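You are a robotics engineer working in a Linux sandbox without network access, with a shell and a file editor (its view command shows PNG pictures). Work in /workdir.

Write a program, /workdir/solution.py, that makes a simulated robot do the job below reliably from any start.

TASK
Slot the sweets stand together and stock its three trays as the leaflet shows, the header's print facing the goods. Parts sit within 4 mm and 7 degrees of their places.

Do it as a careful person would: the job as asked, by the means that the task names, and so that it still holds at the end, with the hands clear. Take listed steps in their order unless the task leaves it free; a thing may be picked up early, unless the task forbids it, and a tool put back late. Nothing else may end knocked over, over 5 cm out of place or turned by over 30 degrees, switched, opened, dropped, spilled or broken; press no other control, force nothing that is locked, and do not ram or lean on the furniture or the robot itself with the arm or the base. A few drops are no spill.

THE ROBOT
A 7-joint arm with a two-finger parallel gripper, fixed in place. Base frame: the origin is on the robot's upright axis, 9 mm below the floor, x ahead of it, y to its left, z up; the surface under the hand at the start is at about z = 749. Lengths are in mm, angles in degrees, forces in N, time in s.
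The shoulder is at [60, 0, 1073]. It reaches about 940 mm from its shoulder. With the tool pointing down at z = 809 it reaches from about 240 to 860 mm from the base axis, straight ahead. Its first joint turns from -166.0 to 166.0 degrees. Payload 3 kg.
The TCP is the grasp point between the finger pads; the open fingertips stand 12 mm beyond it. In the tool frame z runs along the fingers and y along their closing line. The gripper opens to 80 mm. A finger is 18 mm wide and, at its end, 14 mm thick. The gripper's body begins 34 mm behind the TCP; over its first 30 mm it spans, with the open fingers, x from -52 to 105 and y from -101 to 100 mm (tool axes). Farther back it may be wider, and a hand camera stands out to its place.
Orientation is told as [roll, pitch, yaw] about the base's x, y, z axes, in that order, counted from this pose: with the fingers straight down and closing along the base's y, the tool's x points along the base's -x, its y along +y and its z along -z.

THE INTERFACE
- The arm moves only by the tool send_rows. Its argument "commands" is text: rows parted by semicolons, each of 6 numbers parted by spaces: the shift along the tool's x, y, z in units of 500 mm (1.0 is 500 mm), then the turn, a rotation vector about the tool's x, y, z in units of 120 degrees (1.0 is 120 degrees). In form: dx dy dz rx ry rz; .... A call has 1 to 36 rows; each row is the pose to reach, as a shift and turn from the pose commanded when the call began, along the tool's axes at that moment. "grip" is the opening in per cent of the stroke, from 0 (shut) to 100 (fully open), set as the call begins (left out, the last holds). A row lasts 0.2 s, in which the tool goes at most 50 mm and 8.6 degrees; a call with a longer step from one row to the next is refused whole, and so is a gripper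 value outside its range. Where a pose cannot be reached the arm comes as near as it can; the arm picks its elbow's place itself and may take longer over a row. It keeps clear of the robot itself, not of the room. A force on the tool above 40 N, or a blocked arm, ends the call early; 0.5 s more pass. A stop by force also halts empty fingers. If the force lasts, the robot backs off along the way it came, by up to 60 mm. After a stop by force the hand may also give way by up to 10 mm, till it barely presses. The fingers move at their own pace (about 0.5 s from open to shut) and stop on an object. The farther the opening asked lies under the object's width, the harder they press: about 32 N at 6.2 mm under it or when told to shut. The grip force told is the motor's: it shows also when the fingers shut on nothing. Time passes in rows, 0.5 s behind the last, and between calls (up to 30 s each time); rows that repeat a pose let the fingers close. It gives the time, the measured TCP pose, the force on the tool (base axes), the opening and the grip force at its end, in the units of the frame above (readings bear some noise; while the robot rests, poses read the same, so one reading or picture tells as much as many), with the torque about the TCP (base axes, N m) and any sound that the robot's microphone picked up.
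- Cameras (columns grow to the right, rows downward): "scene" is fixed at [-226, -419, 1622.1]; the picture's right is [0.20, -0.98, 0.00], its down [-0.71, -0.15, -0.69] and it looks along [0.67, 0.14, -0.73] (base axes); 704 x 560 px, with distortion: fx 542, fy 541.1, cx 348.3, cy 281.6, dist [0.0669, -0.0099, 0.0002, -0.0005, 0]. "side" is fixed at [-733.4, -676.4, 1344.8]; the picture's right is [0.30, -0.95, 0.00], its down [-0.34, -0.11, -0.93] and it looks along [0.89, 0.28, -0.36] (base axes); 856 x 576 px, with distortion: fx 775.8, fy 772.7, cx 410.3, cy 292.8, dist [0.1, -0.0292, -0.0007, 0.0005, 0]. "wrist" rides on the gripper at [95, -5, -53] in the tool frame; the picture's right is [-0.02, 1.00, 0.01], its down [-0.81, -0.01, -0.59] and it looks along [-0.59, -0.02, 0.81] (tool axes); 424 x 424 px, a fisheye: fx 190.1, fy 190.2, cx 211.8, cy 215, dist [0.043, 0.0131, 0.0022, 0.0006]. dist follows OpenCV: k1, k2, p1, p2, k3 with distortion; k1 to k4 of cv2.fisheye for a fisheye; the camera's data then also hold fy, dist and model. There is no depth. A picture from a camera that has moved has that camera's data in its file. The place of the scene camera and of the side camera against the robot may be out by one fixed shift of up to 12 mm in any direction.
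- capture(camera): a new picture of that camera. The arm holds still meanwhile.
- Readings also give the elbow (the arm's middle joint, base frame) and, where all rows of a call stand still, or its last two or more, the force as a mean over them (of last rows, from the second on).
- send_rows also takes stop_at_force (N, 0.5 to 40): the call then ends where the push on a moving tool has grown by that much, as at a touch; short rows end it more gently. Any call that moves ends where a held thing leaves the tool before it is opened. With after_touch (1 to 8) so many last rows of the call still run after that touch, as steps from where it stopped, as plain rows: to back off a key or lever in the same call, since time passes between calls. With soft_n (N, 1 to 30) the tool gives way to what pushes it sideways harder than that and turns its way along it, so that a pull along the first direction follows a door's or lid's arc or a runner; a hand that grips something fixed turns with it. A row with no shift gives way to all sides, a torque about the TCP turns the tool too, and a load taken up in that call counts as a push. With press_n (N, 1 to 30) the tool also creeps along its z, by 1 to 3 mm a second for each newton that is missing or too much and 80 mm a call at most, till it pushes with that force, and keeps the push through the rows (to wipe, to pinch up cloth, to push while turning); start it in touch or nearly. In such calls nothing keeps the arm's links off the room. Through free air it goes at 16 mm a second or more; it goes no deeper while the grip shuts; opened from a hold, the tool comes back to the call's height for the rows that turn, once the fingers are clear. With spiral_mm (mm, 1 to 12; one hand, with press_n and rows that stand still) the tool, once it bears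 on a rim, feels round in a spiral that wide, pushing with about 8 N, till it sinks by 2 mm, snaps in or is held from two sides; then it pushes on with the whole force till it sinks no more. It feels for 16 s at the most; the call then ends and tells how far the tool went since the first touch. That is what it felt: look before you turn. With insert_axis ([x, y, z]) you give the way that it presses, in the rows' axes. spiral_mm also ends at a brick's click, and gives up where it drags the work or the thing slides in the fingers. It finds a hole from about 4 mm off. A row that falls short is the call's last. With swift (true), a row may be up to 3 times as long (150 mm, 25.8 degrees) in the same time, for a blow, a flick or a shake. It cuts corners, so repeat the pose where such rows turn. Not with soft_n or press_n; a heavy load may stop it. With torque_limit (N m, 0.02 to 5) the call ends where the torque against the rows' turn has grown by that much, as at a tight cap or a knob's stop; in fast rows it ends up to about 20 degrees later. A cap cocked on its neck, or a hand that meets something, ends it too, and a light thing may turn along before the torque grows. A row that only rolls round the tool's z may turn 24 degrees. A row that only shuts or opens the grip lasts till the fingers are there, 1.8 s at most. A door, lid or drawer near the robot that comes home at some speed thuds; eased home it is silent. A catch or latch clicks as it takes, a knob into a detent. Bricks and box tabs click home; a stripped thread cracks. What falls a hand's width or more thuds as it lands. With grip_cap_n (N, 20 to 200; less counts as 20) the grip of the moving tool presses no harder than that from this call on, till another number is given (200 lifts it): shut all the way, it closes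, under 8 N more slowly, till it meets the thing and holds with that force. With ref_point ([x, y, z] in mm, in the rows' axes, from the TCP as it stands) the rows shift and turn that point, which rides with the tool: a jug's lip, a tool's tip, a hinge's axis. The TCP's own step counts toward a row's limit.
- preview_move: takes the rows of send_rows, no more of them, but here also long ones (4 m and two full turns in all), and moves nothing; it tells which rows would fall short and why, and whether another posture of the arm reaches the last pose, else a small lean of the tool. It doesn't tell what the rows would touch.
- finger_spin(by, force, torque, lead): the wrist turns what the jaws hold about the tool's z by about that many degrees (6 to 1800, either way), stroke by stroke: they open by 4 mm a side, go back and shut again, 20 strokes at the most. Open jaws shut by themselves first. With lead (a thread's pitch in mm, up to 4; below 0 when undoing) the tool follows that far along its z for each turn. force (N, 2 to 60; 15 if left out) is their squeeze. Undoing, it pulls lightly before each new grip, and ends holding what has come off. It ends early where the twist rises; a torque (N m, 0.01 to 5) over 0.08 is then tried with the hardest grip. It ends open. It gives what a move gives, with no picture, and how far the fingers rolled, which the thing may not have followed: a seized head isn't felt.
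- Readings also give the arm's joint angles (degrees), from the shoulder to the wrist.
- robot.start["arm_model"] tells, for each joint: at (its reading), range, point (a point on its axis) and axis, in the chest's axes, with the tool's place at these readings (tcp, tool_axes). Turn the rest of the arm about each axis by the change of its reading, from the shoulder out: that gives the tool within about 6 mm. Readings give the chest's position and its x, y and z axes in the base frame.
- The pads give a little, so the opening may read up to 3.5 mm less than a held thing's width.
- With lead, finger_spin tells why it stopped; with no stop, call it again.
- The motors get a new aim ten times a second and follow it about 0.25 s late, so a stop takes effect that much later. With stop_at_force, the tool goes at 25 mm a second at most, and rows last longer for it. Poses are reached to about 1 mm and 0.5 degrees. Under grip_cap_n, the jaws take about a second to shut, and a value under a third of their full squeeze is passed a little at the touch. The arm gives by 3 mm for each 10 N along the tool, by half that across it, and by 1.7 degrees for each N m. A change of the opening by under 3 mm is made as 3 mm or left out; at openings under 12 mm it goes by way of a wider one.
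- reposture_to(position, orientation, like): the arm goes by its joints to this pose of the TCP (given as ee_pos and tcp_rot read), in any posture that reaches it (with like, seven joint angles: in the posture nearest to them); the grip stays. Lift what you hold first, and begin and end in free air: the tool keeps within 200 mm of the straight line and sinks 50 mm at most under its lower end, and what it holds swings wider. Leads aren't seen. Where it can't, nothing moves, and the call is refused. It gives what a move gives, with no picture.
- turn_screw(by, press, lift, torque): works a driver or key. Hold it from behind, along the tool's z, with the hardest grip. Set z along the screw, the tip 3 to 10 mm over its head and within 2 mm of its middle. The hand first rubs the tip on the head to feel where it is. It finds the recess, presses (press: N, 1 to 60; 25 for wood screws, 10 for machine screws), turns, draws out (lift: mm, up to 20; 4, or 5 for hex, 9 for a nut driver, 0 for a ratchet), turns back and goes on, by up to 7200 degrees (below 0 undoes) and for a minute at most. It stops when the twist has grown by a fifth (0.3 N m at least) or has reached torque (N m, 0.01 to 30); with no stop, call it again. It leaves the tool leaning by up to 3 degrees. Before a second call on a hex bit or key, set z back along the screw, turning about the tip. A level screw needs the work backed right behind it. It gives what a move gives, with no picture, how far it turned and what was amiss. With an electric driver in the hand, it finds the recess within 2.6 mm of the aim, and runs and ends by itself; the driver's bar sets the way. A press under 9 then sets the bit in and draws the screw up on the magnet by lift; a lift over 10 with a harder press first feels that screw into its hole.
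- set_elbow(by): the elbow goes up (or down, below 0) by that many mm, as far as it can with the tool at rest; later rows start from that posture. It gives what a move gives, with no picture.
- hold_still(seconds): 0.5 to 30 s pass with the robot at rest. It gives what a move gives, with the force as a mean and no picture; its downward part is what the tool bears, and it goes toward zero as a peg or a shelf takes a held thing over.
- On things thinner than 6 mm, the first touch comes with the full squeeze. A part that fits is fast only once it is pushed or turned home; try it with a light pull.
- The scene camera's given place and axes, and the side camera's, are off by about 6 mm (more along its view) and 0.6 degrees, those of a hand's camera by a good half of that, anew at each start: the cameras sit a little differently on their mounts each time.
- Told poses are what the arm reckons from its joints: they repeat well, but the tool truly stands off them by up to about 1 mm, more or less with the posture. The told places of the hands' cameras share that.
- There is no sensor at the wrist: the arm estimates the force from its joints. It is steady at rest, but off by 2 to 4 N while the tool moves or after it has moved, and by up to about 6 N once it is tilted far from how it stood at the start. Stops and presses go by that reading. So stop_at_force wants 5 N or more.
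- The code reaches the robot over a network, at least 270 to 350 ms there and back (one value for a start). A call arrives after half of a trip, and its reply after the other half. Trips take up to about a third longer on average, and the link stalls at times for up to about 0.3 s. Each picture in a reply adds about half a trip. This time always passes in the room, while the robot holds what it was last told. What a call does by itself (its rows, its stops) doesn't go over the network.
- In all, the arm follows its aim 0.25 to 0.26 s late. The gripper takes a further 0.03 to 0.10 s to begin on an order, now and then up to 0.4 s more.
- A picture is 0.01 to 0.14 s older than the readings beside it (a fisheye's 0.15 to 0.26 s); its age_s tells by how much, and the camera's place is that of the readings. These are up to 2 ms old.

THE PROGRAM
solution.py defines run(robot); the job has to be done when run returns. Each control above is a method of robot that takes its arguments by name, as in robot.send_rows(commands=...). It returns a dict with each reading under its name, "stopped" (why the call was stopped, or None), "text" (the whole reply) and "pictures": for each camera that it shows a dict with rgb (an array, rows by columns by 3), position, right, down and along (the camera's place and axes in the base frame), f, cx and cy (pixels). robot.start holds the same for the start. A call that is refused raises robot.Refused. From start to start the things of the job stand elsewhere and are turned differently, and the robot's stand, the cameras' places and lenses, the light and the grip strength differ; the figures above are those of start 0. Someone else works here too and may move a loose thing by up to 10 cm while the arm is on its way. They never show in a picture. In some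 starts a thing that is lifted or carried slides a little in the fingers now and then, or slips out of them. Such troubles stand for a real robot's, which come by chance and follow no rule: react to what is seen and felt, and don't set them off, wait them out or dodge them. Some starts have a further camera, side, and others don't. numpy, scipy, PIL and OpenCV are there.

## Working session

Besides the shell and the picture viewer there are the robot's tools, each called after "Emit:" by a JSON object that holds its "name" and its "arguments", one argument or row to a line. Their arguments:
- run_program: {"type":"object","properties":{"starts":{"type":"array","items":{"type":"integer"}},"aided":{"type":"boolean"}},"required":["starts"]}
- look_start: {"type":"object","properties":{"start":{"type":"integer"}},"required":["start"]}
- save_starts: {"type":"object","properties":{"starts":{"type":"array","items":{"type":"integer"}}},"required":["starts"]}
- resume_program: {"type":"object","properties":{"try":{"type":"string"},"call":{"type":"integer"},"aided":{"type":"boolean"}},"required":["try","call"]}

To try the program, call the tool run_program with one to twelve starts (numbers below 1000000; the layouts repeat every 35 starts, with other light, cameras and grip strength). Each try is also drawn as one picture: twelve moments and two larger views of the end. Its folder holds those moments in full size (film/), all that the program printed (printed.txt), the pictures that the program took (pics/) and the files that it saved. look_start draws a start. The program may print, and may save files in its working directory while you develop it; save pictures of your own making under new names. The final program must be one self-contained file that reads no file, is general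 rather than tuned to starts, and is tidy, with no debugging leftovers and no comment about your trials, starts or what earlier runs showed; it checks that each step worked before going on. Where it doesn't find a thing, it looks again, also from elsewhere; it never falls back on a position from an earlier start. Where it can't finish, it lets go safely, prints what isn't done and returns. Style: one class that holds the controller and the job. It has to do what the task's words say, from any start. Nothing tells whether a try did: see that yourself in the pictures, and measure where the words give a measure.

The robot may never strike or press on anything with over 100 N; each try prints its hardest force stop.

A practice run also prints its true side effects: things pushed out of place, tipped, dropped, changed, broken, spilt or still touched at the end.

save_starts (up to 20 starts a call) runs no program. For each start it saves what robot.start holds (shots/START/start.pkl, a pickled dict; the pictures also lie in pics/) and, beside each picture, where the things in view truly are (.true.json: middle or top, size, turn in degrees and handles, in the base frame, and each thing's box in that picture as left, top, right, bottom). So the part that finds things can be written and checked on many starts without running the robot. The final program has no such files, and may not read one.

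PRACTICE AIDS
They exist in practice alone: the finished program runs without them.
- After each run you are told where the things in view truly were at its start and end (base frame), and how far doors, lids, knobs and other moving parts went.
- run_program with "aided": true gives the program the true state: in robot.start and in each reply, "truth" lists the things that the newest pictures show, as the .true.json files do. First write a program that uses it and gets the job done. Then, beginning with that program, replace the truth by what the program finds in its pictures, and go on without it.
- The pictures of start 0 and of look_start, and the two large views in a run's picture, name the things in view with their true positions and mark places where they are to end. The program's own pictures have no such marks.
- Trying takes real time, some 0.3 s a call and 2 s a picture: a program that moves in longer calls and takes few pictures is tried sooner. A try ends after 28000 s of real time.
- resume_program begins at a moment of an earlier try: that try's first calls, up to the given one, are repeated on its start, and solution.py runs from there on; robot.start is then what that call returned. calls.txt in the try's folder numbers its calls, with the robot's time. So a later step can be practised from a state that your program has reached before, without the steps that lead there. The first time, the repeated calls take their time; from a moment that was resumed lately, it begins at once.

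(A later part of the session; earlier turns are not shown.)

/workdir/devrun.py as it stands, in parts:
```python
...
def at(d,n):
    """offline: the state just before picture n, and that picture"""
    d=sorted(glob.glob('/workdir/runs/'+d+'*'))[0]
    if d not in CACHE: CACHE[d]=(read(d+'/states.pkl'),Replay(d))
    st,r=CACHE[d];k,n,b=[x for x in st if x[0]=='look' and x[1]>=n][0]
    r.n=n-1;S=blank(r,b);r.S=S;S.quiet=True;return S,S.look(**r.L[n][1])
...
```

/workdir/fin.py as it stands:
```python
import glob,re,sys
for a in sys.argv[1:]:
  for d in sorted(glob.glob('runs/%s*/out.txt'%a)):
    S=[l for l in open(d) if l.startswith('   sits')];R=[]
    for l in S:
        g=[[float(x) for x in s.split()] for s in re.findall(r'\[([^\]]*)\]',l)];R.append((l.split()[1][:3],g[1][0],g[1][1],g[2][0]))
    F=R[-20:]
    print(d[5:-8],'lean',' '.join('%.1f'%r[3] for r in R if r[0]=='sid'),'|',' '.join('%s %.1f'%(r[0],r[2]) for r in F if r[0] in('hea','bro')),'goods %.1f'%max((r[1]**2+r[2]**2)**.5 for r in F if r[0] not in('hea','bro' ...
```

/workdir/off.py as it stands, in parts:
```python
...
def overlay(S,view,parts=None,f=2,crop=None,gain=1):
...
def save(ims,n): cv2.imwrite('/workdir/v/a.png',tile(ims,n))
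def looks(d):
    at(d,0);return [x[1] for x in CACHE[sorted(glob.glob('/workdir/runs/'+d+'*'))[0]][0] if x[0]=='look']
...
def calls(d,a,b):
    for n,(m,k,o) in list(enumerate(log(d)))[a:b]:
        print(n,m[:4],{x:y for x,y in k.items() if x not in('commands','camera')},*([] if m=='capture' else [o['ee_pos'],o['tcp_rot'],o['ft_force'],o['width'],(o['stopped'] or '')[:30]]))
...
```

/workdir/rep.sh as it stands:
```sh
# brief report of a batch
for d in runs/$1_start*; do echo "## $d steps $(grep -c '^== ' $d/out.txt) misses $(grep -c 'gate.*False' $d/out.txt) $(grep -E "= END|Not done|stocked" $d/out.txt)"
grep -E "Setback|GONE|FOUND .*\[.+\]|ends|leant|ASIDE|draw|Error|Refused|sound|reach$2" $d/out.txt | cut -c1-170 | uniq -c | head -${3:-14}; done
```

Emit:
{"name": "run_program", "arguments": {
  "starts": [254,256,257,261,264,265,266,267,268,269,270,271],
  "aided": true
}}

```text
start 254: the program ran to its end; ended at 1219 s after 510 calls; force stops 0; side effects: none; picture: runs/067_start254/film.png
truly, at the start (base frame, mm): side board middle [305.0, 758.0, 836.0], turned 44.0 degrees; side board middle [330.0, 783.0, 836.0], turned 44.0 degrees; white stand tray middle [210.0, 727.0, 751.0], turned 124.0 degrees; mint gum pack middle [491.0, 255.0, 771.0], turned -19.0 degrees; mint gum pack middle [564.0, 405.0, 771.0], turned -44.0 degrees; lemon drop pack middle [377.0, 175.0, 771.0], turned -140.0 degrees; cherry drop pack middle [509.0, 185.0, 771.0], turned -139.0 degrees; cherry drop pack middle [570.0, 184.0, 771.0], turned 8.0 degrees; black stand tray middle [31.0, 629.0, 751.0], turned 116.0 degrees; hazelnut tube middle [493.0, 67.0, 779.0], turned 180.0 degrees; peanut tube middle [303.0, 193.0, 779.0], turned -135.0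 degrees; raisin tube middle [711.0, 186.0, 779.0], turned 155.0 degrees; peanut tube middle [592.0, 29.0, 779.0], turned -163.0 degrees; hazelnut tube middle [422.0, 142.0, 779.0], turned 8.0 degrees; brown stand tray middle [97.0, 669.0, 751.0], turned 115.0 degrees; rose delight pack middle [554.0, 119.0, 778.0], turned 42.0 degrees
truly, at the end (base frame, mm): side board middle [421.0, 343.0, 835.0], turned -67.0 degrees; side board middle [325.0, 567.0, 835.0], turned -67.0 degrees; white stand tray middle [312.0, 429.0, 781.0], turned 113.0 degrees; mint gum pack middle [294.0, 470.0, 806.0], turned 113.0 degrees; mint gum pack middle [277.0, 512.0, 806.0], turned -66.0 degrees; lemon drop pack middle [312.0, 430.0, 806.0], turned -66.0 degrees; cherry drop pack middle [330.0, 389.0, 806.0], turned -67.0 degrees; cherry drop pack middle [347.0, 347.0, 806.0], turned 113.0 degrees; black stand tray middle [360.0, 450.0, 811.0], turned 113.0 degrees; hazelnut tube middle [396.0, 367.0, 843.0], turned -157.0 degrees; peanut tube middle [378.0, 408.0, 843.0], turned 68.0 degrees; raisin tube middle [361.0, 449.0, 843.0], turned 148.0 degrees; peanut tube middle [343.0, 492.0, 843.0], turned -100.0 degrees; hazelnut tube middle [325.0, 531.0, 843.0], turned 31.0 degrees; brown stand tray middle [408.0, 470.0, 841.0], turned 113.0 degrees; rose delight pack middle [375.0, 546.0, 873.0], turned -67.0 degrees

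start 256: the program ran to its end; ended at 1249 s after 538 calls; force stops 1, the hardest at 40 N; side effects: none; picture: runs/067_start256/film.png
truly, at the start (base frame, mm): side board middle [230.0, 793.0, 825.0], turned 46.0 degrees; side board middle [254.0, 818.0, 825.0], turned 46.0 degrees; white stand tray middle [34.0, 590.0, 742.0], turned -36.0 degrees; mint gum pack middle [532.0, 618.0, 761.0], turned 63.0 degrees; mint gum pack middle [811.0, 217.0, 761.0], turned 122.0 degrees; lemon drop pack middle [562.0, 399.0, 761.0], turned -105.0 degrees; cherry drop pack middle [558.0, 103.0, 761.0], turned 170.0 degrees; cherry drop pack middle [337.0, 370.0, 761.0], turned -89.0 degrees; black stand tray middle [141.0, 733.0, 742.0], turned -28.0 degrees; hazelnut tube middle [630.0, 240.0, 769.0], turned 87.0 degrees; peanut tube middle [724.0, 390.0, 769.0], turned -139.0 degrees; raisin tube middle [684.0, 126.0, 769.0], turned 166.0 degrees; peanut tube middle [765.0, 323.0, 769.0], turned -140.0 degrees; hazelnut tube middle [653.0, 73.0, 769.0], turned -85.0 degrees; brown stand tray middle [49.0, 688.0, 742.0], turned 147.0 degrees; rose delight pack middle [535.0, 273.0, 768.0], turned -144.0 degrees
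truly, at the end (base frame, mm): side board middle [495.0, 457.0, 824.0], turned -41.0 degrees; side board middle [315.0, 615.0, 824.0], turned -41.0 degrees; white stand tray middle [362.0, 487.0, 771.0], turned -41.0 degrees; mint gum pack middle [296.0, 547.0, 796.0], turned 139.0 degrees; mint gum pack middle [330.0, 516.0, 796.0], turned -41.0 degrees; lemon drop pack middle [363.0, 486.0, 796.0], turned -42.0 degrees; cherry drop pack middle [395.0, 459.0, 796.0], turned -41.0 degrees; cherry drop pack middle [428.0, 428.0, 796.0], turned -41.0 degrees; black stand tray middle [396.0, 525.0, 801.0], turned -41.0 degrees; hazelnut tube middle [330.0, 584.0, 833.0], turned 136.0 degrees; peanut tube middle [363.0, 555.0, 833.0], turned -80.0 degrees; raisin tube middle [396.0, 525.0, 833.0], turned -116.0 degrees; peanut tube middle [430.0, 496.0, 833.0], turned -72.0 degrees; hazelnut tube middle [463.0, 466.0, 833.0], turned 4.0 degrees; brown stand tray middle [430.0, 564.0, 830.0], turned 139.0 degrees; rose delight pack middle [368.0, 619.0, 862.0], turned 138.0 degrees

start 257: the program ran to its end; ended at 1550 s after 646 calls; force stops 0; side effects: none; picture: runs/067_start257/film.png
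truly, at the start (base frame, mm): side board middle [445.0, 588.0, 836.0], turned 23.0 degrees; side board middle [475.0, 601.0, 836.0], turned 23.0 degrees; white stand tray middle [124.0, 419.0, 756.0], turned -55.0 degrees; mint gum pack middle [653.0, 229.0, 775.0], turned 112.0 degrees; mint gum pack middle [527.0, 49.0, 775.0], turned 173.0 degrees; lemon drop pack middle [586.0, 166.0, 775.0], turned -154.0 degrees; cherry drop pack middle [686.0, 110.0, 775.0], turned 93.0 degrees; cherry drop pack middle [657.0, -26.0, 775.0], turned -47.0 degrees; black stand tray middle [211.0, 529.0, 756.0], turned -63.0 degrees; hazelnut tube middle [687.0, -110.0, 782.0], turned 38.0 degrees; peanut tube middle [637.0, 60.0, 782.0], turned -51.0 degrees; raisin tube middle [743.0, -61.0, 782.0], turned 140.0 degrees; peanut tube middle [635.0, 286.0, 782.0], turned -116.0 degrees; hazelnut tube middle [375.0, 75.0, 782.0], turned 72.0 degrees; brown stand tray middle [256.0, 602.0, 756.0], turned -62.0 degrees; rose delight pack middle [377.0, 138.0, 782.0], turned -146.0 degrees
truly, at the end (base frame, mm): side board middle [503.0, 247.0, 835.0], turned 126.0 degrees; side board middle [366.0, 432.0, 835.0], turned 126.0 degrees; white stand tray middle [486.0, 376.0, 785.0], turned -54.0 degrees; mint gum pack middle [536.0, 307.0, 808.0], turned 125.0 degrees; mint gum pack middle [512.0, 342.0, 808.0], turned -54.0 degrees; lemon drop pack middle [486.0, 377.0, 808.0], turned -54.0 degrees; cherry drop pack middle [436.0, 443.0, 808.0], turned 127.0 degrees; cherry drop pack middle [460.0, 410.0, 808.0], turned 125.0 degrees; black stand tray middle [445.0, 347.0, 813.0], turned -54.0 degrees; hazelnut tube middle [496.0, 279.0, 844.0], turned -126.0 degrees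; peanut tube middle [421.0, 381.0, 844.0], turned 25.0 degrees; raisin tube middle [445.0, 347.0, 844.0], turned -125.0 degrees; peanut tube middle [471.0, 312.0, 844.0], turned -61.0 degrees; hazelnut tube middle [395.0, 415.0, 844.0], turned 108.0 degrees; brown stand tray middle [406.0, 319.0, 841.0], turned -54.0 degrees; rose delight pack middle [359.0, 382.0, 871.0], turned -54.0 degrees

start 261: the program ran to its end; ended at 1392 s after 574 calls; force stops 0; side effects: none; picture: runs/067_start261/film.png
truly, at the start (base frame, mm): side board middle [151.0, 758.0, 827.0], turned 75.0 degrees; side board middle [159.0, 789.0, 827.0], turned 75.0 degrees; white stand tray middle [26.0, 705.0, 747.0], turned -36.0 degrees; mint gum pack middle [721.0, 188.0, 766.0], turned 31.0 degrees; mint gum pack middle [447.0, 551.0, 766.0], turned -142.0 degrees; lemon drop pack middle [508.0, 143.0, 766.0], turned 167.0 degrees; cherry drop pack middle [677.0, 409.0, 766.0], turned -29.0 degrees; cherry drop pack middle [497.0, 68.0, 766.0], turned -157.0 degrees; black stand tray middle [129.0, 392.0, 747.0], turned 143.0 degrees; hazelnut tube middle [528.0, 347.0, 773.0], turned -58.0 degrees; peanut tube middle [475.0, 425.0, 773.0], turned -124.0 degrees; raisin tube middle [614.0, 257.0, 773.0], turned 42.0 degrees; peanut tube middle [474.0, 202.0, 773.0], turned -45.0 degrees; hazelnut tube middle [373.0, 312.0, 773.0], turned -2.0 degrees; brown stand tray middle [-87.0, 636.0, 747.0], turned 157.0 degrees; rose delight pack middle [494.0, 696.0, 773.0], turned 76.0 degrees
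truly, at the end (base frame, mm): side board middle [167.0, 591.0, 826.0], turned -40.0 degrees; side board middle [343.0, 445.0, 826.0], turned -40.0 degrees; white stand tray middle [216.0, 471.0, 776.0], turned -40.0 degrees; mint gum pack middle [151.0, 524.0, 798.0], turned 140.0 degrees; mint gum pack middle [184.0, 497.0, 798.0], turned 139.0 degrees; lemon drop pack middle [216.0, 471.0, 798.0], turned 140.0 degrees; cherry drop pack middle [280.0, 417.0, 798.0], turned 140.0 degrees; cherry drop pack middle [249.0, 443.0, 798.0], turned -40.0 degrees; black stand tray middle [247.0, 508.0, 804.0], turned 140.0 degrees; hazelnut tube middle [183.0, 562.0, 834.0], turned -28.0 degrees; peanut tube middle [280.0, 482.0, 834.0], turned 45.0 degrees; raisin tube middle [247.0, 509.0, 834.0], turned 33.0 degrees; peanut tube middle [215.0, 535.0, 834.0], turned -5.0 degrees; hazelnut tube middle [312.0, 454.0, 834.0], turned 48.0 degrees; brown stand tray middle [278.0, 546.0, 832.0], turned 140.0 degrees; rose delight pack middle [218.0, 596.0, 862.0], turned -40.0 degrees

start 264: the program ran to its end; ended at 1308 s after 554 calls; force stops 0; side effects: none; picture: runs/067_start264/film.png
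truly, at the start (base frame, mm): side board middle [181.0, 736.0, 826.0], turned 42.0 degrees; side board middle [206.0, 758.0, 826.0], turned 42.0 degrees; white stand tray middle [45.0, 481.0, 746.0], turned -39.0 degrees; mint gum pack middle [510.0, 257.0, 765.0], turned 104.0 degrees; mint gum pack middle [735.0, 85.0, 765.0], turned -78.0 degrees; lemon drop pack middle [789.0, 195.0, 765.0], turned 178.0 degrees; cherry drop pack middle [627.0, 298.0, 765.0], turned 102.0 degrees; cherry drop pack middle [534.0, 158.0, 765.0], turned 23.0 degrees; black stand tray middle [84.0, 709.0, 746.0], turned 149.0 degrees; hazelnut tube middle [663.0, 451.0, 772.0], turned 25.0 degrees; peanut tube middle [692.0, -58.0, 772.0], turned -29.0 degrees; raisin tube middle [249.0, 371.0, 772.0], turned 92.0 degrees; peanut tube middle [632.0, 40.0, 772.0], turned -61.0 degrees; hazelnut tube middle [632.0, 226.0, 772.0], turned 65.0 degrees; brown stand tray middle [53.0, 595.0, 746.0], turned 140.0 degrees; rose delight pack middle [720.0, 297.0, 772.0], turned -102.0 degrees
truly, at the end (base frame, mm): side board middle [495.0, 364.0, 825.0], turned -44.0 degrees; side board middle [331.0, 525.0, 825.0], turned -45.0 degrees; white stand tray middle [369.0, 401.0, 775.0], turned -44.0 degrees; mint gum pack middle [339.0, 432.0, 798.0], turned 135.0 degrees; mint gum pack middle [309.0, 462.0, 798.0], turned -44.0 degrees; lemon drop pack middle [369.0, 401.0, 798.0], turned -45.0 degrees; cherry drop pack middle [429.0, 342.0, 798.0], turned -46.0 degrees; cherry drop pack middle [400.0, 371.0, 798.0], turned 135.0 degrees; black stand tray middle [403.0, 436.0, 803.0], turned 136.0 degrees; hazelnut tube middle [343.0, 496.0, 833.0], turned 43.0 degrees; peanut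 tube middle [373.0, 466.0, 833.0], turned 67.0 degrees; raisin tube middle [403.0, 435.0, 833.0], turned -142.0 degrees; peanut tube middle [433.0, 406.0, 833.0], turned -55.0 degrees; hazelnut tube middle [464.0, 376.0, 833.0], turned 129.0 degrees; brown stand tray middle [438.0, 471.0, 831.0], turned 136.0 degrees; rose delight pack middle [495.0, 416.0, 861.0], turned -44.0 degrees

start 265: the program ran to its end; ended at 1457 s after 621 calls; force stops 0; side effects: none; picture: runs/067_start265/film.png
truly, at the start (base frame, mm): side board middle [91.0, 737.0, 828.0], turned 44.0 degrees; side board middle [116.0, 761.0, 828.0], turned 44.0 degrees; white stand tray middle [-36.0, 604.0, 747.0], turned -60.0 degrees; mint gum pack middle [557.0, 247.0, 765.0], turned -73.0 degrees; mint gum pack middle [442.0, 582.0, 765.0], turned 1.0 degrees; lemon drop pack middle [547.0, 411.0, 765.0], turned -16.0 degrees; cherry drop pack middle [517.0, 341.0, 765.0], turned 88.0 degrees; cherry drop pack middle [487.0, 475.0, 765.0], turned -89.0 degrees; black stand tray middle [40.0, 669.0, 747.0], turned -49.0 degrees; hazelnut tube middle [400.0, 130.0, 773.0], turned -173.0 degrees; peanut tube middle [401.0, 259.0, 773.0], turned -157.0 degrees; raisin tube middle [486.0, 400.0, 773.0], turned 41.0 degrees; peanut tube middle [538.0, 164.0, 773.0], turned -76.0 degrees; hazelnut tube middle [717.0, 158.0, 773.0], turned 121.0 degrees; brown stand tray middle [175.0, 359.0, 747.0], turned 143.0 degrees; rose delight pack middle [497.0, 49.0, 773.0], turned -135.0 degrees
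truly, at the end (base frame, mm): side board middle [380.0, 434.0, 827.0], turned -29.0 degrees; side board middle [173.0, 548.0, 827.0], turned -29.0 degrees; white stand tray middle [246.0, 436.0, 776.0], turned -29.0 degrees; mint gum pack middle [208.0, 457.0, 799.0], turned -29.0 degrees; mint gum pack middle [170.0, 478.0, 799.0], turned -29.0 degrees; lemon drop pack middle [245.0, 436.0, 799.0], turned 151.0 degrees; cherry drop pack middle [283.0, 416.0, 799.0], turned 151.0 degrees; cherry drop pack middle [322.0, 394.0, 799.0], turned 151.0 degrees; black stand tray middle [270.0, 479.0, 805.0], turned -29.0 degrees; hazelnut tube middle [347.0, 437.0, 836.0], turned 99.0 degrees; peanut tube middle [308.0, 458.0, 836.0], turned 13.0 degrees; raisin tube middle [270.0, 479.0, 836.0], turned -47.0 degrees; peanut tube middle [231.0, 500.0, 836.0], turned -76.0 degrees; hazelnut tube middle [194.0, 521.0, 836.0], turned -178.0 degrees; brown stand tray middle [294.0, 524.0, 834.0], turned -29.0 degrees; rose delight pack middle [223.0, 563.0, 864.0], turned 151.0 degrees

start 266: the program ran to its end; ended at 1449 s after 595 calls; force stops 0; side effects: none; picture: runs/067_start266/film.png
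truly, at the start (base frame, mm): side board middle [485.0, 468.0, 840.0], turned 12.0 degrees; side board middle [518.0, 475.0, 840.0], turned 12.0 degrees; white stand tray middle [287.0, 443.0, 759.0], turned -77.0 degrees; mint gum pack middle [450.0, -89.0, 777.0], turned -109.0 degrees; mint gum pack middle [593.0, -82.0, 777.0], turned 4.0 degrees; lemon drop pack middle [659.0, -79.0, 777.0], turned -138.0 degrees; cherry drop pack middle [538.0, -98.0, 777.0], turned -14.0 degrees; cherry drop pack middle [304.0, -13.0, 777.0], turned -15.0 degrees; black stand tray middle [372.0, 443.0, 759.0], turned -72.0 degrees; hazelnut tube middle [677.0, 160.0, 785.0], turned 113.0 degrees; peanut tube middle [357.0, -36.0, 785.0], turned 40.0 degrees; raisin tube middle [693.0, -344.0, 785.0], turned -61.0 degrees; peanut tube middle [622.0, -184.0, 785.0], turned -95.0 degrees; hazelnut tube middle [446.0, -209.0, 785.0], turned -146.0 degrees; brown stand tray middle [228.0, 375.0, 759.0], turned -77.0 degrees; rose delight pack middle [385.0, -202.0, 785.0], turned 140.0 degrees
truly, at the end (base frame, mm): side board middle [435.0, 255.0, 839.0], turned 105.0 degrees; side board middle [494.0, 29.0, 839.0], turned 105.0 degrees; white stand tray middle [526.0, 158.0, 787.0], turned -75.0 degrees; mint gum pack middle [538.0, 116.0, 811.0], turned -76.0 degrees; mint gum pack middle [549.0, 74.0, 811.0], turned -76.0 degrees; lemon drop pack middle [526.0, 158.0, 811.0], turned -75.0 degrees; cherry drop pack middle [505.0, 241.0, 811.0], turned -75.0 degrees; cherry drop pack middle [516.0, 199.0, 811.0], turned 104.0 degrees; black stand tray middle [478.0, 145.0, 816.0], turned -75.0 degrees; hazelnut tube middle [456.0, 229.0, 847.0], turned -97.0 degrees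; peanut tube middle [468.0, 187.0, 847.0], turned 85.0 degrees; raisin tube middle [477.0, 146.0, 847.0], turned -147.0 degrees; peanut tube middle [488.0, 104.0, 847.0], turned -10.0 degrees; hazelnut tube middle [499.0, 63.0, 847.0], turned -12.0 degrees; brown stand tray middle [430.0, 133.0, 845.0], turned -75.0 degrees; rose delight pack middle [409.0, 210.0, 876.0], turned -76.0 degrees

start 267: the program ran to its end; ended at 1386 s after 606 calls; force stops 0; side effects: none; picture: runs/067_start267/film.png
truly, at the start (base frame, mm): side board middle [578.0, 291.0, 828.0], turned 22.0 degrees; side board middle [608.0, 303.0, 828.0], turned 22.0 degrees; white stand tray middle [378.0, 319.0, 748.0], turned -90.0 degrees; mint gum pack middle [670.0, -349.0, 766.0], turned -9.0 degrees; mint gum pack middle [651.0, -273.0, 766.0], turned -160.0 degrees; lemon drop pack middle [295.0, -58.0, 766.0], turned -6.0 degrees; cherry drop pack middle [369.0, -366.0, 766.0], turned 72.0 degrees; cherry drop pack middle [285.0, 64.0, 766.0], turned 152.0 degrees; black stand tray middle [306.0, 324.0, 748.0], turned -91.0 degrees; hazelnut tube middle [395.0, -291.0, 774.0], turned -104.0 degrees; peanut tube middle [544.0, -234.0, 774.0], turned -150.0 degrees; raisin tube middle [445.0, -439.0, 774.0], turned 29.0 degrees; peanut tube middle [424.0, -177.0, 774.0], turned 26.0 degrees; hazelnut tube middle [650.0, -176.0, 774.0], turned -95.0 degrees; brown stand tray middle [461.0, 359.0, 748.0], turned -78.0 degrees; rose delight pack middle [534.0, -396.0, 773.0], turned -103.0 degrees
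truly, at the end (base frame, mm): side board middle [446.0, 163.0, 827.0], turned -66.0 degrees; side board middle [539.0, -49.0, 827.0], turned -67.0 degrees; white stand tray middle [436.0, 32.0, 776.0], turned 114.0 degrees; mint gum pack middle [418.0, 71.0, 799.0], turned -66.0 degrees; mint gum pack middle [401.0, 110.0, 799.0], turned -67.0 degrees; lemon drop pack middle [435.0, 32.0, 799.0], turned -66.0 degrees; cherry drop pack middle [453.0, -8.0, 799.0], turned 114.0 degrees; cherry drop pack middle [470.0, -46.0, 799.0], turned 115.0 degrees; black stand tray middle [480.0, 52.0, 805.0], turned 114.0 degrees; hazelnut tube middle [513.0, -26.0, 835.0], turned 100.0 degrees; peanut tube middle [463.0, 91.0, 835.0], turned -137.0 degrees; raisin tube middle [479.0, 52.0, 835.0], turned 62.0 degrees; peanut tube middle [496.0, 13.0, 835.0], turned -140.0 degrees; hazelnut tube middle [445.0, 130.0, 835.0], turned -61.0 degrees; brown stand tray middle [525.0, 71.0, 833.0], turned 114.0 degrees; rose delight pack middle [494.0, 144.0, 863.0], turned -67.0 degrees

start 268: the program ran to its end; ended at 1218 s after 525 calls; force stops 0; side effects: none; picture: runs/067_start268/film.png
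truly, at the start (base frame, mm): side board middle [647.0, 406.0, 824.0], turned 2.0 degrees; side board middle [680.0, 407.0, 824.0], turned 2.0 degrees; white stand tray middle [493.0, 500.0, 743.0], turned -80.0 degrees; mint gum pack middle [331.0, 125.0, 762.0], turned 40.0 degrees; mint gum pack middle [370.0, 16.0, 762.0], turned 115.0 degrees; lemon drop pack middle [382.0, -44.0, 762.0], turned -33.0 degrees; cherry drop pack middle [394.0, -284.0, 762.0], turned 141.0 degrees; cherry drop pack middle [584.0, -54.0, 762.0], turned 83.0 degrees; black stand tray middle [324.0, 472.0, 743.0], turned -92.0 degrees; hazelnut tube middle [600.0, -318.0, 769.0], turned -72.0 degrees; peanut tube middle [658.0, -197.0, 769.0], turned -43.0 degrees; raisin tube middle [475.0, -246.0, 769.0], turned -172.0 degrees; peanut tube middle [727.0, -157.0, 769.0], turned -137.0 degrees; hazelnut tube middle [478.0, -83.0, 769.0], turned -149.0 degrees; brown stand tray middle [392.0, 504.0, 743.0], turned -90.0 degrees; rose delight pack middle [725.0, 87.0, 769.0], turned 48.0 degrees
truly, at the end (base frame, mm): side board middle [573.0, 33.0, 823.0], turned -78.0 degrees; side board middle [523.0, 259.0, 823.0], turned -78.0 degrees; white stand tray middle [487.0, 133.0, 772.0], turned -78.0 degrees; mint gum pack middle [478.0, 175.0, 795.0], turned 102.0 degrees; mint gum pack middle [468.0, 217.0, 795.0], turned 102.0 degrees; lemon drop pack middle [486.0, 133.0, 795.0], turned 102.0 degrees; cherry drop pack middle [495.0, 90.0, 795.0], turned 102.0 degrees; cherry drop pack middle [505.0, 49.0, 795.0], turned -78.0 degrees; black stand tray middle [535.0, 143.0, 800.0], turned -78.0 degrees; hazelnut tube middle [517.0, 227.0, 831.0], turned -19.0 degrees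; peanut tube middle [544.0, 101.0, 831.0], turned -51.0 degrees; raisin tube middle [535.0, 143.0, 831.0], turned -90.0 degrees; peanut tube middle [526.0, 185.0, 831.0], turned -74.0 degrees; hazelnut tube middle [553.0, 60.0, 831.0], turned -88.0 degrees; brown stand tray middle [583.0, 154.0, 829.0], turned -78.0 degrees; rose delight pack middle [566.0, 231.0, 859.0], turned 102.0 degrees

start 269: the program ran to its end; ended at 1505 s after 601 calls; force stops 0; side effects: none; picture: runs/067_start269/film.png
truly, at the start (base frame, mm): side board middle [459.0, 637.0, 837.0], turned 40.0 degrees; side board middle [485.0, 659.0, 837.0], turned 40.0 degrees; white stand tray middle [354.0, 619.0, 754.0], turned -43.0 degrees; mint gum pack middle [670.0, 248.0, 773.0], turned 63.0 degrees; mint gum pack middle [591.0, 137.0, 773.0], turned -46.0 degrees; lemon drop pack middle [593.0, 26.0, 773.0], turned 115.0 degrees; cherry drop pack middle [633.0, 472.0, 773.0], turned -140.0 degrees; cherry drop pack middle [730.0, 111.0, 773.0], turned -172.0 degrees; black stand tray middle [279.0, 567.0, 754.0], turned 127.0 degrees; hazelnut tube middle [685.0, -149.0, 781.0], turned -171.0 degrees; peanut tube middle [633.0, 201.0, 781.0], turned 80.0 degrees; raisin tube middle [347.0, 271.0, 781.0], turned -17.0 degrees; peanut tube middle [699.0, 21.0, 781.0], turned -8.0 degrees; hazelnut tube middle [847.0, 97.0, 781.0], turned -141.0 degrees; brown stand tray middle [227.0, 477.0, 754.0], turned -66.0 degrees; rose delight pack middle [339.0, 334.0, 781.0], turned 158.0 degrees
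truly, at the end (base frame, mm): side board middle [431.0, 455.0, 836.0], turned 120.0 degrees; side board middle [552.0, 249.0, 836.0], turned 120.0 degrees; white stand tray middle [548.0, 385.0, 783.0], turned -60.0 degrees; mint gum pack middle [592.0, 308.0, 808.0], turned -60.0 degrees; mint gum pack middle [570.0, 347.0, 808.0], turned 120.0 degrees; lemon drop pack middle [548.0, 384.0, 808.0], turned -60.0 degrees; cherry drop pack middle [504.0, 461.0, 808.0], turned -60.0 degrees; cherry drop pack middle [525.0, 423.0, 808.0], turned -60.0 degrees; black stand tray middle [504.0, 359.0, 813.0], turned 120.0 degrees; hazelnut tube middle [549.0, 283.0, 845.0], turned 30.0 degrees; peanut tube middle [482.0, 397.0, 845.0], turned 150.0 degrees; raisin tube middle [504.0, 359.0, 845.0], turned 114.0 degrees; peanut tube middle [526.0, 321.0, 845.0], turned 71.0 degrees; hazelnut tube middle [460.0, 435.0, 845.0], turned 120.0 degrees; brown stand tray middle [460.0, 334.0, 842.0], turned -60.0 degrees; rose delight pack middle [501.0, 263.0, 874.0], turned 120.0 degrees

start 270: the program ran to its end; ended at 1467 s after 624 calls; force stops 0; side effects: none; picture: runs/067_start270/film.png
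truly, at the start (base frame, mm): side board middle [546.0, 451.0, 836.0], turned -16.0 degrees; side board middle [580.0, 441.0, 836.0], turned -16.0 degrees; white stand tray middle [294.0, 373.0, 752.0], turned 104.0 degrees; mint gum pack middle [308.0, -59.0, 771.0], turned -129.0 degrees; mint gum pack middle [358.0, -190.0, 771.0], turned -85.0 degrees; lemon drop pack middle [361.0, -409.0, 771.0], turned 160.0 degrees; cherry drop pack middle [491.0, -34.0, 771.0], turned -80.0 degrees; cherry drop pack middle [573.0, -207.0, 771.0], turned 14.0 degrees; black stand tray middle [459.0, 468.0, 752.0], turned 91.0 degrees; hazelnut tube middle [657.0, -305.0, 779.0], turned -121.0 degrees; peanut tube middle [544.0, -50.0, 779.0], turned 5.0 degrees; raisin tube middle [503.0, -217.0, 779.0], turned -42.0 degrees; peanut tube middle [687.0, 83.0, 779.0], turned -141.0 degrees; hazelnut tube middle [551.0, -291.0, 779.0], turned 26.0 degrees; brown stand tray middle [380.0, 446.0, 752.0], turned -83.0 degrees; rose delight pack middle [600.0, -102.0, 778.0], turned 161.0 degrees
truly, at the end (base frame, mm): side board middle [459.0, 276.0, 835.0], turned -85.0 degrees; side board middle [481.0, 34.0, 835.0], turned -85.0 degrees; white stand tray middle [405.0, 149.0, 781.0], turned 95.0 degrees; mint gum pack middle [400.0, 193.0, 806.0], turned 96.0 degrees; mint gum pack middle [397.0, 239.0, 806.0], turned -85.0 degrees; lemon drop pack middle [405.0, 149.0, 806.0], turned -85.0 degrees; cherry drop pack middle [414.0, 60.0, 806.0], turned 95.0 degrees; cherry drop pack middle [409.0, 105.0, 806.0], turned 95.0 degrees; black stand tray middle [456.0, 154.0, 811.0], turned 96.0 degrees; hazelnut tube middle [448.0, 243.0, 843.0], turned -66.0 degrees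; peanut tube middle [461.0, 109.0, 843.0], turned 110.0 degrees; raisin tube middle [456.0, 154.0, 843.0], turned -47.0 degrees; peanut tube middle [451.0, 198.0, 843.0], turned -101.0 degrees; hazelnut tube middle [465.0, 65.0, 843.0], turned 101.0 degrees; brown stand tray middle [508.0, 158.0, 841.0], turned -85.0 degrees; rose delight pack middle [500.0, 241.0, 873.0], turned 95.0 degrees

start 271: the program ran to its end; ended at 1430 s after 566 calls; force stops 0; side effects: none; picture: runs/067_start271/film.png
truly, at the start (base frame, mm): side board middle [421.0, 707.0, 833.0], turned 31.0 degrees; side board middle [450.0, 724.0, 833.0], turned 31.0 degrees; white stand tray middle [197.0, 672.0, 753.0], turned -49.0 degrees; mint gum pack middle [818.0, 309.0, 771.0], turned 38.0 degrees; mint gum pack middle [548.0, 43.0, 771.0], turned -101.0 degrees; lemon drop pack middle [590.0, -46.0, 771.0], turned -72.0 degrees; cherry drop pack middle [685.0, 480.0, 771.0], turned -8.0 degrees; cherry drop pack middle [598.0, 126.0, 771.0], turned 74.0 degrees; black stand tray middle [282.0, 735.0, 753.0], turned -65.0 degrees; hazelnut tube middle [721.0, 30.0, 779.0], turned 161.0 degrees; peanut tube middle [238.0, 401.0, 779.0], turned 117.0 degrees; raisin tube middle [514.0, 202.0, 779.0], turned -96.0 degrees; peanut tube middle [418.0, 209.0, 779.0], turned 118.0 degrees; hazelnut tube middle [567.0, 287.0, 779.0], turned -163.0 degrees; brown stand tray middle [132.0, 567.0, 753.0], turned -56.0 degrees; rose delight pack middle [700.0, 265.0, 778.0], turned -5.0 degrees
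truly, at the end (base frame, mm): side board middle [379.0, 508.0, 832.0], turned 135.0 degrees; side board middle [541.0, 344.0, 832.0], turned 135.0 degrees; white stand tray middle [504.0, 470.0, 781.0], turned -45.0 degrees; mint gum pack middle [535.0, 440.0, 804.0], turned 135.0 degrees; mint gum pack middle [564.0, 411.0, 804.0], turned -45.0 degrees; lemon drop pack middle [504.0, 471.0, 804.0], turned 135.0 degrees; cherry drop pack middle [446.0, 530.0, 804.0], turned -46.0 degrees; cherry drop pack middle [475.0, 500.0, 804.0], turned 135.0 degrees; black stand tray middle [469.0, 435.0, 809.0], turned -45.0 degrees; hazelnut tube middle [530.0, 375.0, 840.0], turned -4.0 degrees; peanut tube middle [499.0, 404.0, 840.0], turned 72.0 degrees; raisin tube middle [469.0, 434.0, 840.0], turned 9.0 degrees; peanut tube middle [440.0, 464.0, 840.0], turned -127.0 degrees; hazelnut tube middle [409.0, 495.0, 840.0], turned -97.0 degrees; brown stand tray middle [435.0, 401.0, 838.0], turned -45.0 degrees; rose delight pack middle [378.0, 457.0, 868.0], turned 135.0 degrees
```

```bash
cd /workdir; sh rep.sh 067 "\|limit\|press 3" 10 | grep -v ASIDE | cut -c1-150; python3 fin.py 067; grep -B6 -A3 "passed its limit" runs/067_start256/out.txt | cut -c1-170
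```

```text
## runs/067_start254 steps 22 misses 0 The stand is built and stocked.
== END @510 t=1219 cpu=196
      1    draw [-12. -36.   0.   0.   0.  -0.] 52
## runs/067_start256 steps 23 misses 6 The stand is built and stocked.
== END @538 t=1248 cpu=179
      1    draw [ 20. -32.   0.   0.   0.  -0.] 56
      1 Setback: the pistachio pack slipped out
      1 FOUND True [('pistachio pack', [615.7, 389.0, 731.9, 0.0, 0.0, 13.5])]
## runs/067_start257 steps 24 misses 21 The stand is built and stocked.
== END @646 t=1550 cpu=212
      1 Setback: the pistachio pack does not go in
## runs/067_start261 steps 24 misses 2 The stand is built and stocked.
== END @574 t=1392 cpu=186
      1    draw [ -5. -38.   0.   0.   0.  -0.] 35
      1 Setback: the mint pack slipped out
      1 FOUND True [('mint pack', [609.2, 114.8, 747.8, 75.9, 89.7, 76.5])]
## runs/067_start264 steps 23 misses 10 The stand is built and stocked.
== END @554 t=1308 cpu=185
      1    leant 3.7
      1 GONE [('brown tray', [53.0, 594.0])] 195
      1 Setback: things have moved round the brown tray
      1 GONE [('brown tray', [53.0, 594.0])] 205
      1 FOUND True [('brown tray', [102.4, 672.4, 737.0, 0.0, 0.0, 47.4])]
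## runs/067_start265 steps 27 misses 3 The stand is built and stocked.
== END @621 t=1457 cpu=196
      1    ends [1.8 8. ]
      1    leant -4.7
      2 Setback: the mint pack slipped out
      1 FOUND True [('mint pack', [496.8, 319.6, 736.7, 0.0, 0.0, 20.0])]
      1 Setback: the pistachio pack slipped out
      1 FOUND True [('pistachio pack', [318.2, 179.7, 736.7, 0.0, 0.0, 73.6])]
## runs/067_start266 steps 23 misses 1 The stand is built and stocked.
== END @595 t=1448 cpu=204
      1 Setback: the pistachio pack slipped out
      1 FOUND True [('pistachio pack', [322.4, 163.3, 781.2, 110.9, 89.8, 116.0])]
      1    leant 3.2
      1 Setback: the hazelnut tube slipped out
      1 FOUND True [('hazelnut tube', [605.0, 115.0, 748.9, 0.0, 0.0, -0.0])]
## runs/067_start267 steps 26 misses 0 The stand is built and stocked.
== END @606 t=1386 cpu=184
      1    leant -4.1
      1    leant -2.0
      1    ends [4.  2.6]
      1 Setback: the mint pack slipped out
      1 FOUND True [('mint pack', [646.7, -220.6, 737.6, 0.0, 0.0, 66.9])]
      1 Setback: the rose pack slipped out
      1 FOUND True [('rose pack', [496.6, -471.9, 737.6, 0.0, 0.0, 51.6])]
      1 Setback: the rose pack slipped out
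      1 FOUND True [('rose pack', [490.7, -471.5, 753.3, 171.7, 89.9, 42.1])]
## runs/067_start268 steps 22 misses 1 The stand is built and stocked.
== END @525 t=1218 cpu=184
      1    leant 1.8
      1    leant 2.1
## runs/067_start269 steps 24 misses 6 The stand is built and stocked.
== END @601 t=1505 cpu=183
      1    ends [5.  9.8]
      1    leant 1.8
      1 Setback: the pistachio pack slipped out
      1 FOUND True [('pistachio pack', [553.7, 134.8, 758.8, 99.9, 89.3, 67.1])]
## runs/067_start270 steps 28 misses 3 The stand is built and stocked.
== END @624 t=1467 cpu=203
      1 Setback: the peanut tube slipped out
      1 FOUND True [('peanut tube', [687.2, 86.1, 741.2, 0.0, 0.0, -0.0])]
      1 Setback: the black tray slipped out
      1 FOUND True [('black tray', [460.3, 468.2, 741.2, 0.0, 0.0, 0.2])]
      1 Setback: the mint pack slipped out
      1 FOUND True [('mint pack', [318.1, -73.5, 752.5, 61.5, 89.3, 30.4])]
## runs/067_start271 steps 23 misses 3 The stand is built and stocked.
== END @566 t=1430 cpu=200
      1    ends [0.7 9.2]
      1 GONE [('brown tray', [131.0, 567.0])] 211
      1 Setback: things have moved round the brown tray
      1 GONE [('brown tray', [131.0, 567.0])] 221
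      1 FOUND True [('brown tray', [218.2, 606.3, 743.2, 0.0, 0.0, 36.3])]
067_start254 lean 0.0 -0.3 0.1 | hea -0.0 goods 1.4
067_start256 lean 0.0 0.0 0.1 | hea 1.6 goods 1.6
067_start257 lean 0.0 -0.0 0.0 | hea -1.7 goods 2.2
067_start261 lean -0.0 0.1 -0.3 | hea 1.2 goods 1.8
067_start264 lean -0.3 -1.1 -0.2 -0.2 -0.2 | hea -1.0 goods 1.6
067_start265 lean 1.6 0.4 -0.1 0.5 | hea 1.1 goods 1.5
067_start266 lean 0.4 0.0 0.5 | hea 0.5 goods 3.4
067_start267 lean 1.4 0.6 0.2 0.3 -0.1 | hea -1.3 goods 1.8
067_start268 lean 0.0 -0.5 0.1 -0.4 0.3 | hea -0.1 goods 1.2
067_start269 lean 0.1 -0.1 0.2 | hea 0.2 goods 1.6
067_start270 lean -0.0 0.1 -0.1 | hea -0.7 goods 1.4
067_start271 lean 0.5 -0.5 0.9 | hea 0.8 goods 1.8
   off [-0.   0.7 -0.3  0.   0.1 -0. ] [-0.4, -0.7, 6.0]
   press 25 [ 602.   70. -286.   -0.    0.   24.] [ 0.3  0.7 -0.2] [-1.6, -2.9, 7.8]
   sits side board [0.93 0.81] [-0.2  0.   0. ] [ 0. -0.]
   sits side board [0.89 0.81] [-0.3 -0.1 -0. ] [ 0.1 -0. ]
== white tray @129 t=331 cpu=79
   plan white tray cost 4.0 open 18/10 rise 0.0 [0.0, 0.0, 15.0, 0.0, 0.0, 90.0] [591.0, 93.0, -326.0, -0.0, 0.0, 51.0]
  !138 [-1.0, -1.5, -1.4] ['mean force: [-1.38, -0.58, 2.5]', 'stops so far: 1, the hardest at 40 N', 'stopped in row 1: the force on the tool passed its limit at 40 N (t
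   width 47.2 47.3 20.9
   gate [122   0] [0. 0.] True [-0.6 -0.  -5.2] -0.7
   gate [-122    0] [0. 0.] True [-0.7 -0.2 -5.6] -0.9
```

```bash
cd /workdir && grep -B28 -A16 "does not go in" runs/067_start257/out.txt | grep -v sits | cut -c1-150 | awk 'NR<9||NR>24'; cat fin.py; grep sits runs/067_start266/out.txt | tail -15; python3 - <<'E'
from off import *
calls('067_start256',135,141)
E
```

```text
   gate [0 0] [-0.5  1.9] False [-0.4  2.3  0.5] stop
  !526 [1.0, 0.5, 0.5] ['stopped in row 7: F']
   gate [0 0] [-1.  -1.9] False [-1.  -1.7  0.6] stop
  !529 [0.9, 1.4, 1.2] ['stopped in row 9: F']
   gate [0 0] [2.1 0.8] False [1.  1.2 0.2] stop
  !532 [0.3, 2.5, 1.4] ['stopped in row 8: F']
   gate [0 0] [-2.2  0.9] False [-2.2 -0.1  0.3] stop
  !535 [0.3, 2.4, 0.9] ['stopped in row 9: F']
  !559 [0.9, 0.4, 0.9] ['stopped in row 9: F']
   gate [0 0] [ 2.4 -2.4] False [ 1.4 -3.   0.8] stop
  !562 [0.0, 1.2, 1.4] ['stopped in row 9: F']
   gate [0 0] [-0.2  3.5] False [-0.1  3.4  0.7] stop
Setback: the pistachio pack does not go in
FOUND True []
   SLID 577 [0.2, -0.0, 2.8, -0.0, -1.2, 0.0]
  !578 [0.8, 0.7, 0.7] ['stopped in row 13: F']
import glob,re,sys
for a in sys.argv[1:]:
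  for d in sorted(glob.glob('runs/%s*/out.txt'%a)):
    S=[l for l in open(d) if l.startswith('   sits')];R=[]
    for l in S:
        g=[[float(x) for x in s.split()] for s in re.findall(r'\[([^\]]*)\]',l)];R.append((l.split()[1][:3],g[1][0],g[1][1],g[2][0]))
    F=R[-20:]
    print(d[5:-8],'lean',' '.join('%.1f'%r[3] for r in R if r[0]=='sid'),'|',' '.join('%s %.1f'%(r[0],r[2]) for r in F if r[0] in('hea','bro')),'goods %.1f'%max((r[1]**2+r[2]**2)**.5 for r in F if r[0] not in('hea','bro')))
   sits header [1.05 0.48] [3.8 0.5 0. ] [ 0.  -0.2]
   sits rose pack [1.   0.94] [3.2 0.6 0. ] [-0.  0.]
   sits pistachio pack [1.04 0.93] [2.5 1.2 0. ] [-0.  0.]
   sits mint pack [1.06 0.93] [1.1 0.3 0. ] [-0.1  0. ]
   sits cherry pack [1.06 0.88] [1.8 1.  0. ] [-0. -0.]
   sits lemon pack [1.06 0.96] [ 2.2 -0.   0. ] [-0.   0.1]
   sits cherry pack [1.06 0.85] [2.3 0.9 0. ] [-0.1 -0. ]
   sits mint pack [1.04 0.9 ] [ 1.3  0.5 -0. ] [-0.2 -0.1]
   sits hazelnut tube [1.05 0.94] [ 2.4 -0.3  0. ] [0. 0.]
   sits raisin tube [1.   0.92] [ 3.1 -0.2  0. ] [0. 0.]
   sits peanut tube [1.  0.9] [3.4 0.2 0. ] [0. 0.]
   sits peanut tube [1.  0.9] [ 1.9  0.5 -0. ] [-0.2 -0.1]
   sits rose pack [1.04 0.88] [1.8 0.4 0. ] [-0.1 -0.2]
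   sits pistachio pack [1.06 0.96] [2.6 0.8 0. ] [-0.  -0.1]
   sits hazelnut tube [1.05 0.95] [ 3.2  0.1 -0. ] [-0. -0.]
135 send {} [32.3, 589.8, 792.2] [0.1, 0.1, 143.7] [-0.2, 1.8, -1.2] 65.0 
136 capt {}
137 send {'stop_at_force': 9} [32.4, 590.0, 745.9] [0.1, 0.1, 144.0] [-1.5, 0.0, 1.1] 65.0 
138 send {'grip': 0.0, 'grip_cap_n': 200} [32.5, 589.8, 746.1] [0.2, 0.1, 143.9] [-1.0, -1.5, -1.4] 47.2 stopped in row 1: the force on
139 send {} [32.6, 589.7, 771.6] [0.2, 0.1, 144.0] [0.8, 0.7, -2.6] 47.2 
140 send {} [355.7, 480.4, 838.9] [-0.2, 2.1, 138.6] [-0.3, 0.4, -0.5] 47.2 
```

```bash
cd /workdir && awk '/== pistachio|== rose/{f=1} f' runs/067_start257/out.txt | grep -v "sits\|^  !" | cut -c1-150 | awk '/gate/{g++; if(g>4&&g<22) next} {print}' | head -50; python3 - <<'E'
from off import *
d='067_start257';LK=looks(d);print([n for n in LK if 480<n<610])
ns=[n for n in LK if 488<n<504]+[527,577]
save([overlay(*at(d,n),f=2,crop=(60,80,380,400)) for n in ns[:6]],3)
E
```

```text
== rose pack @449 t=1079 cpu=151
   plan rose pack cost 12.2 open 18/10 rise 0.0 [0.0, 0.0, 69.8, 0.0, -25.0, 180.0] [700.0, 4.0, -257.0, -2.0, -25.0, -4.0]
   width 47.0 47.2 19.8
   SLID 460 [-0.3, -0.0, -0.7, 0.0, -0.6, -0.0]
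   gate [0 0] [0. 0.] True [-0.1 -0.1 -3.9] 1.0
   off [-1.  -0.4  0.4  0.2 -0.6 -0. ] [-1.9, -0.8, 7.6]
== pistachio pack @468 t=1127 cpu=154
   plan pistachio pack cost 21.5 open 18/10 rise 10.6 [0.0, 0.0, 74.8, 0.0, -8.0, 0.0] [519.0, -4.0, -252.0, 1.0, -8.0, 6.0]
   width 46.7 47.2 19.5
   gate [0 0] [0. 0.] True [-0.4 -0.3 -4.2] 0.1
   off [ 0.3 -0.8 12.7  0.1  0.2  0. ] [-0.8, 0.3, 0.2]
== pistachio pack @488 t=1179 cpu=158
   plan pistachio pack cost 23.3 open 18/10 rise 10.6 [0.0, 0.0, 74.8, 0.0, -8.0, 0.0] [430.0, 12.0, -252.0, 8.0, -0.0, 90.0]
   width 47.0 47.2 18.6
   gate [0 0] [0. 0.] False [-0.4  0.3 -0.3] stop
   gate [0 0] [0. 0.] False [-0.4  0.3 -0.2] stop
   SLID 522 [-0.1, -0.0, -0.7, -0.0, -1.4, 0.0]
   SLID 543 [-0.0, 0.0, -0.2, -0.0, -1.5, 0.0]
   gate [0 0] [ 2.4 -2.4] False [ 1.4 -3.   0.8] stop
   gate [0 0] [-0.2  3.5] False [-0.1  3.4  0.7] stop
Setback: the pistachio pack does not go in
FOUND True []
   SLID 577 [0.2, -0.0, 2.8, -0.0, -1.2, 0.0]
   print 0.32 0.0
== pistachio pack @586 t=1386 cpu=201
   plan pistachio pack cost 38.3 open 18/10 rise 10.6 [0.0, 0.0, 74.8, 0.0, -8.0, 0.0] [430.0, 12.0, -252.0, 8.0, 0.0, 90.0]
   width 46.7 47.2 19.7
   gate [0 0] [0. 0.] True [ 0.1 -0.1 -4. ] -0.2
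   off [ 1.2 -0.6 12.4 -0.  -0.2  0.1] [-0.2, 1.0, -1.0]
== rose pack @604 t=1432 cpu=204
   plan rose pack cost 4.7 open 18/10 rise 0.0 [0.0, 0.0, 55.1, 0.0, 0.0, -90.0] [346.0, 24.0, -271.0, -0.0, 0.0, 11.0]
   width 29.6 29.3 16.4
ASIDE rose pack True
== rose pack @617 t=1469 cpu=205
   plan rose pack cost 21.5 open 18/10 rise 10.6 [0.0, 0.0, 74.8, 0.0, -8.0, 0.0] [480.0, -2.0, -252.0, 0.0, -8.0, 3.0]
   width 46.7 47.2 19.8
   SLID 629 [0.4, -0.0, 2.8, 0.0, -0.1, 0.0]
   gate [0 0] [0. 0.] True [ 0.2  0.3 -5. ] -0.4
   off [ 2.3 -0.3 12.2  0.  -0.1  0.3] [0.3, 1.6, -0.1]
UNWIND [-32.5, 8.3, 84.6, 131.7, -7.2, 55.4, -159.0]
   print 0.3 0.0
The stand is built and stocked.
== END @646 t=1550 cpu=212
[483, 488, 492, 498, 501, 504, 507, 510, 513, 516, 519, 522, 525, 528, 531, 534, 537, 540, 543, 546, 549, 552, 555, 558, 561, 564, 568, 571, 574, 577, 583, 586, 590, 596, 599, 604, 609]
```

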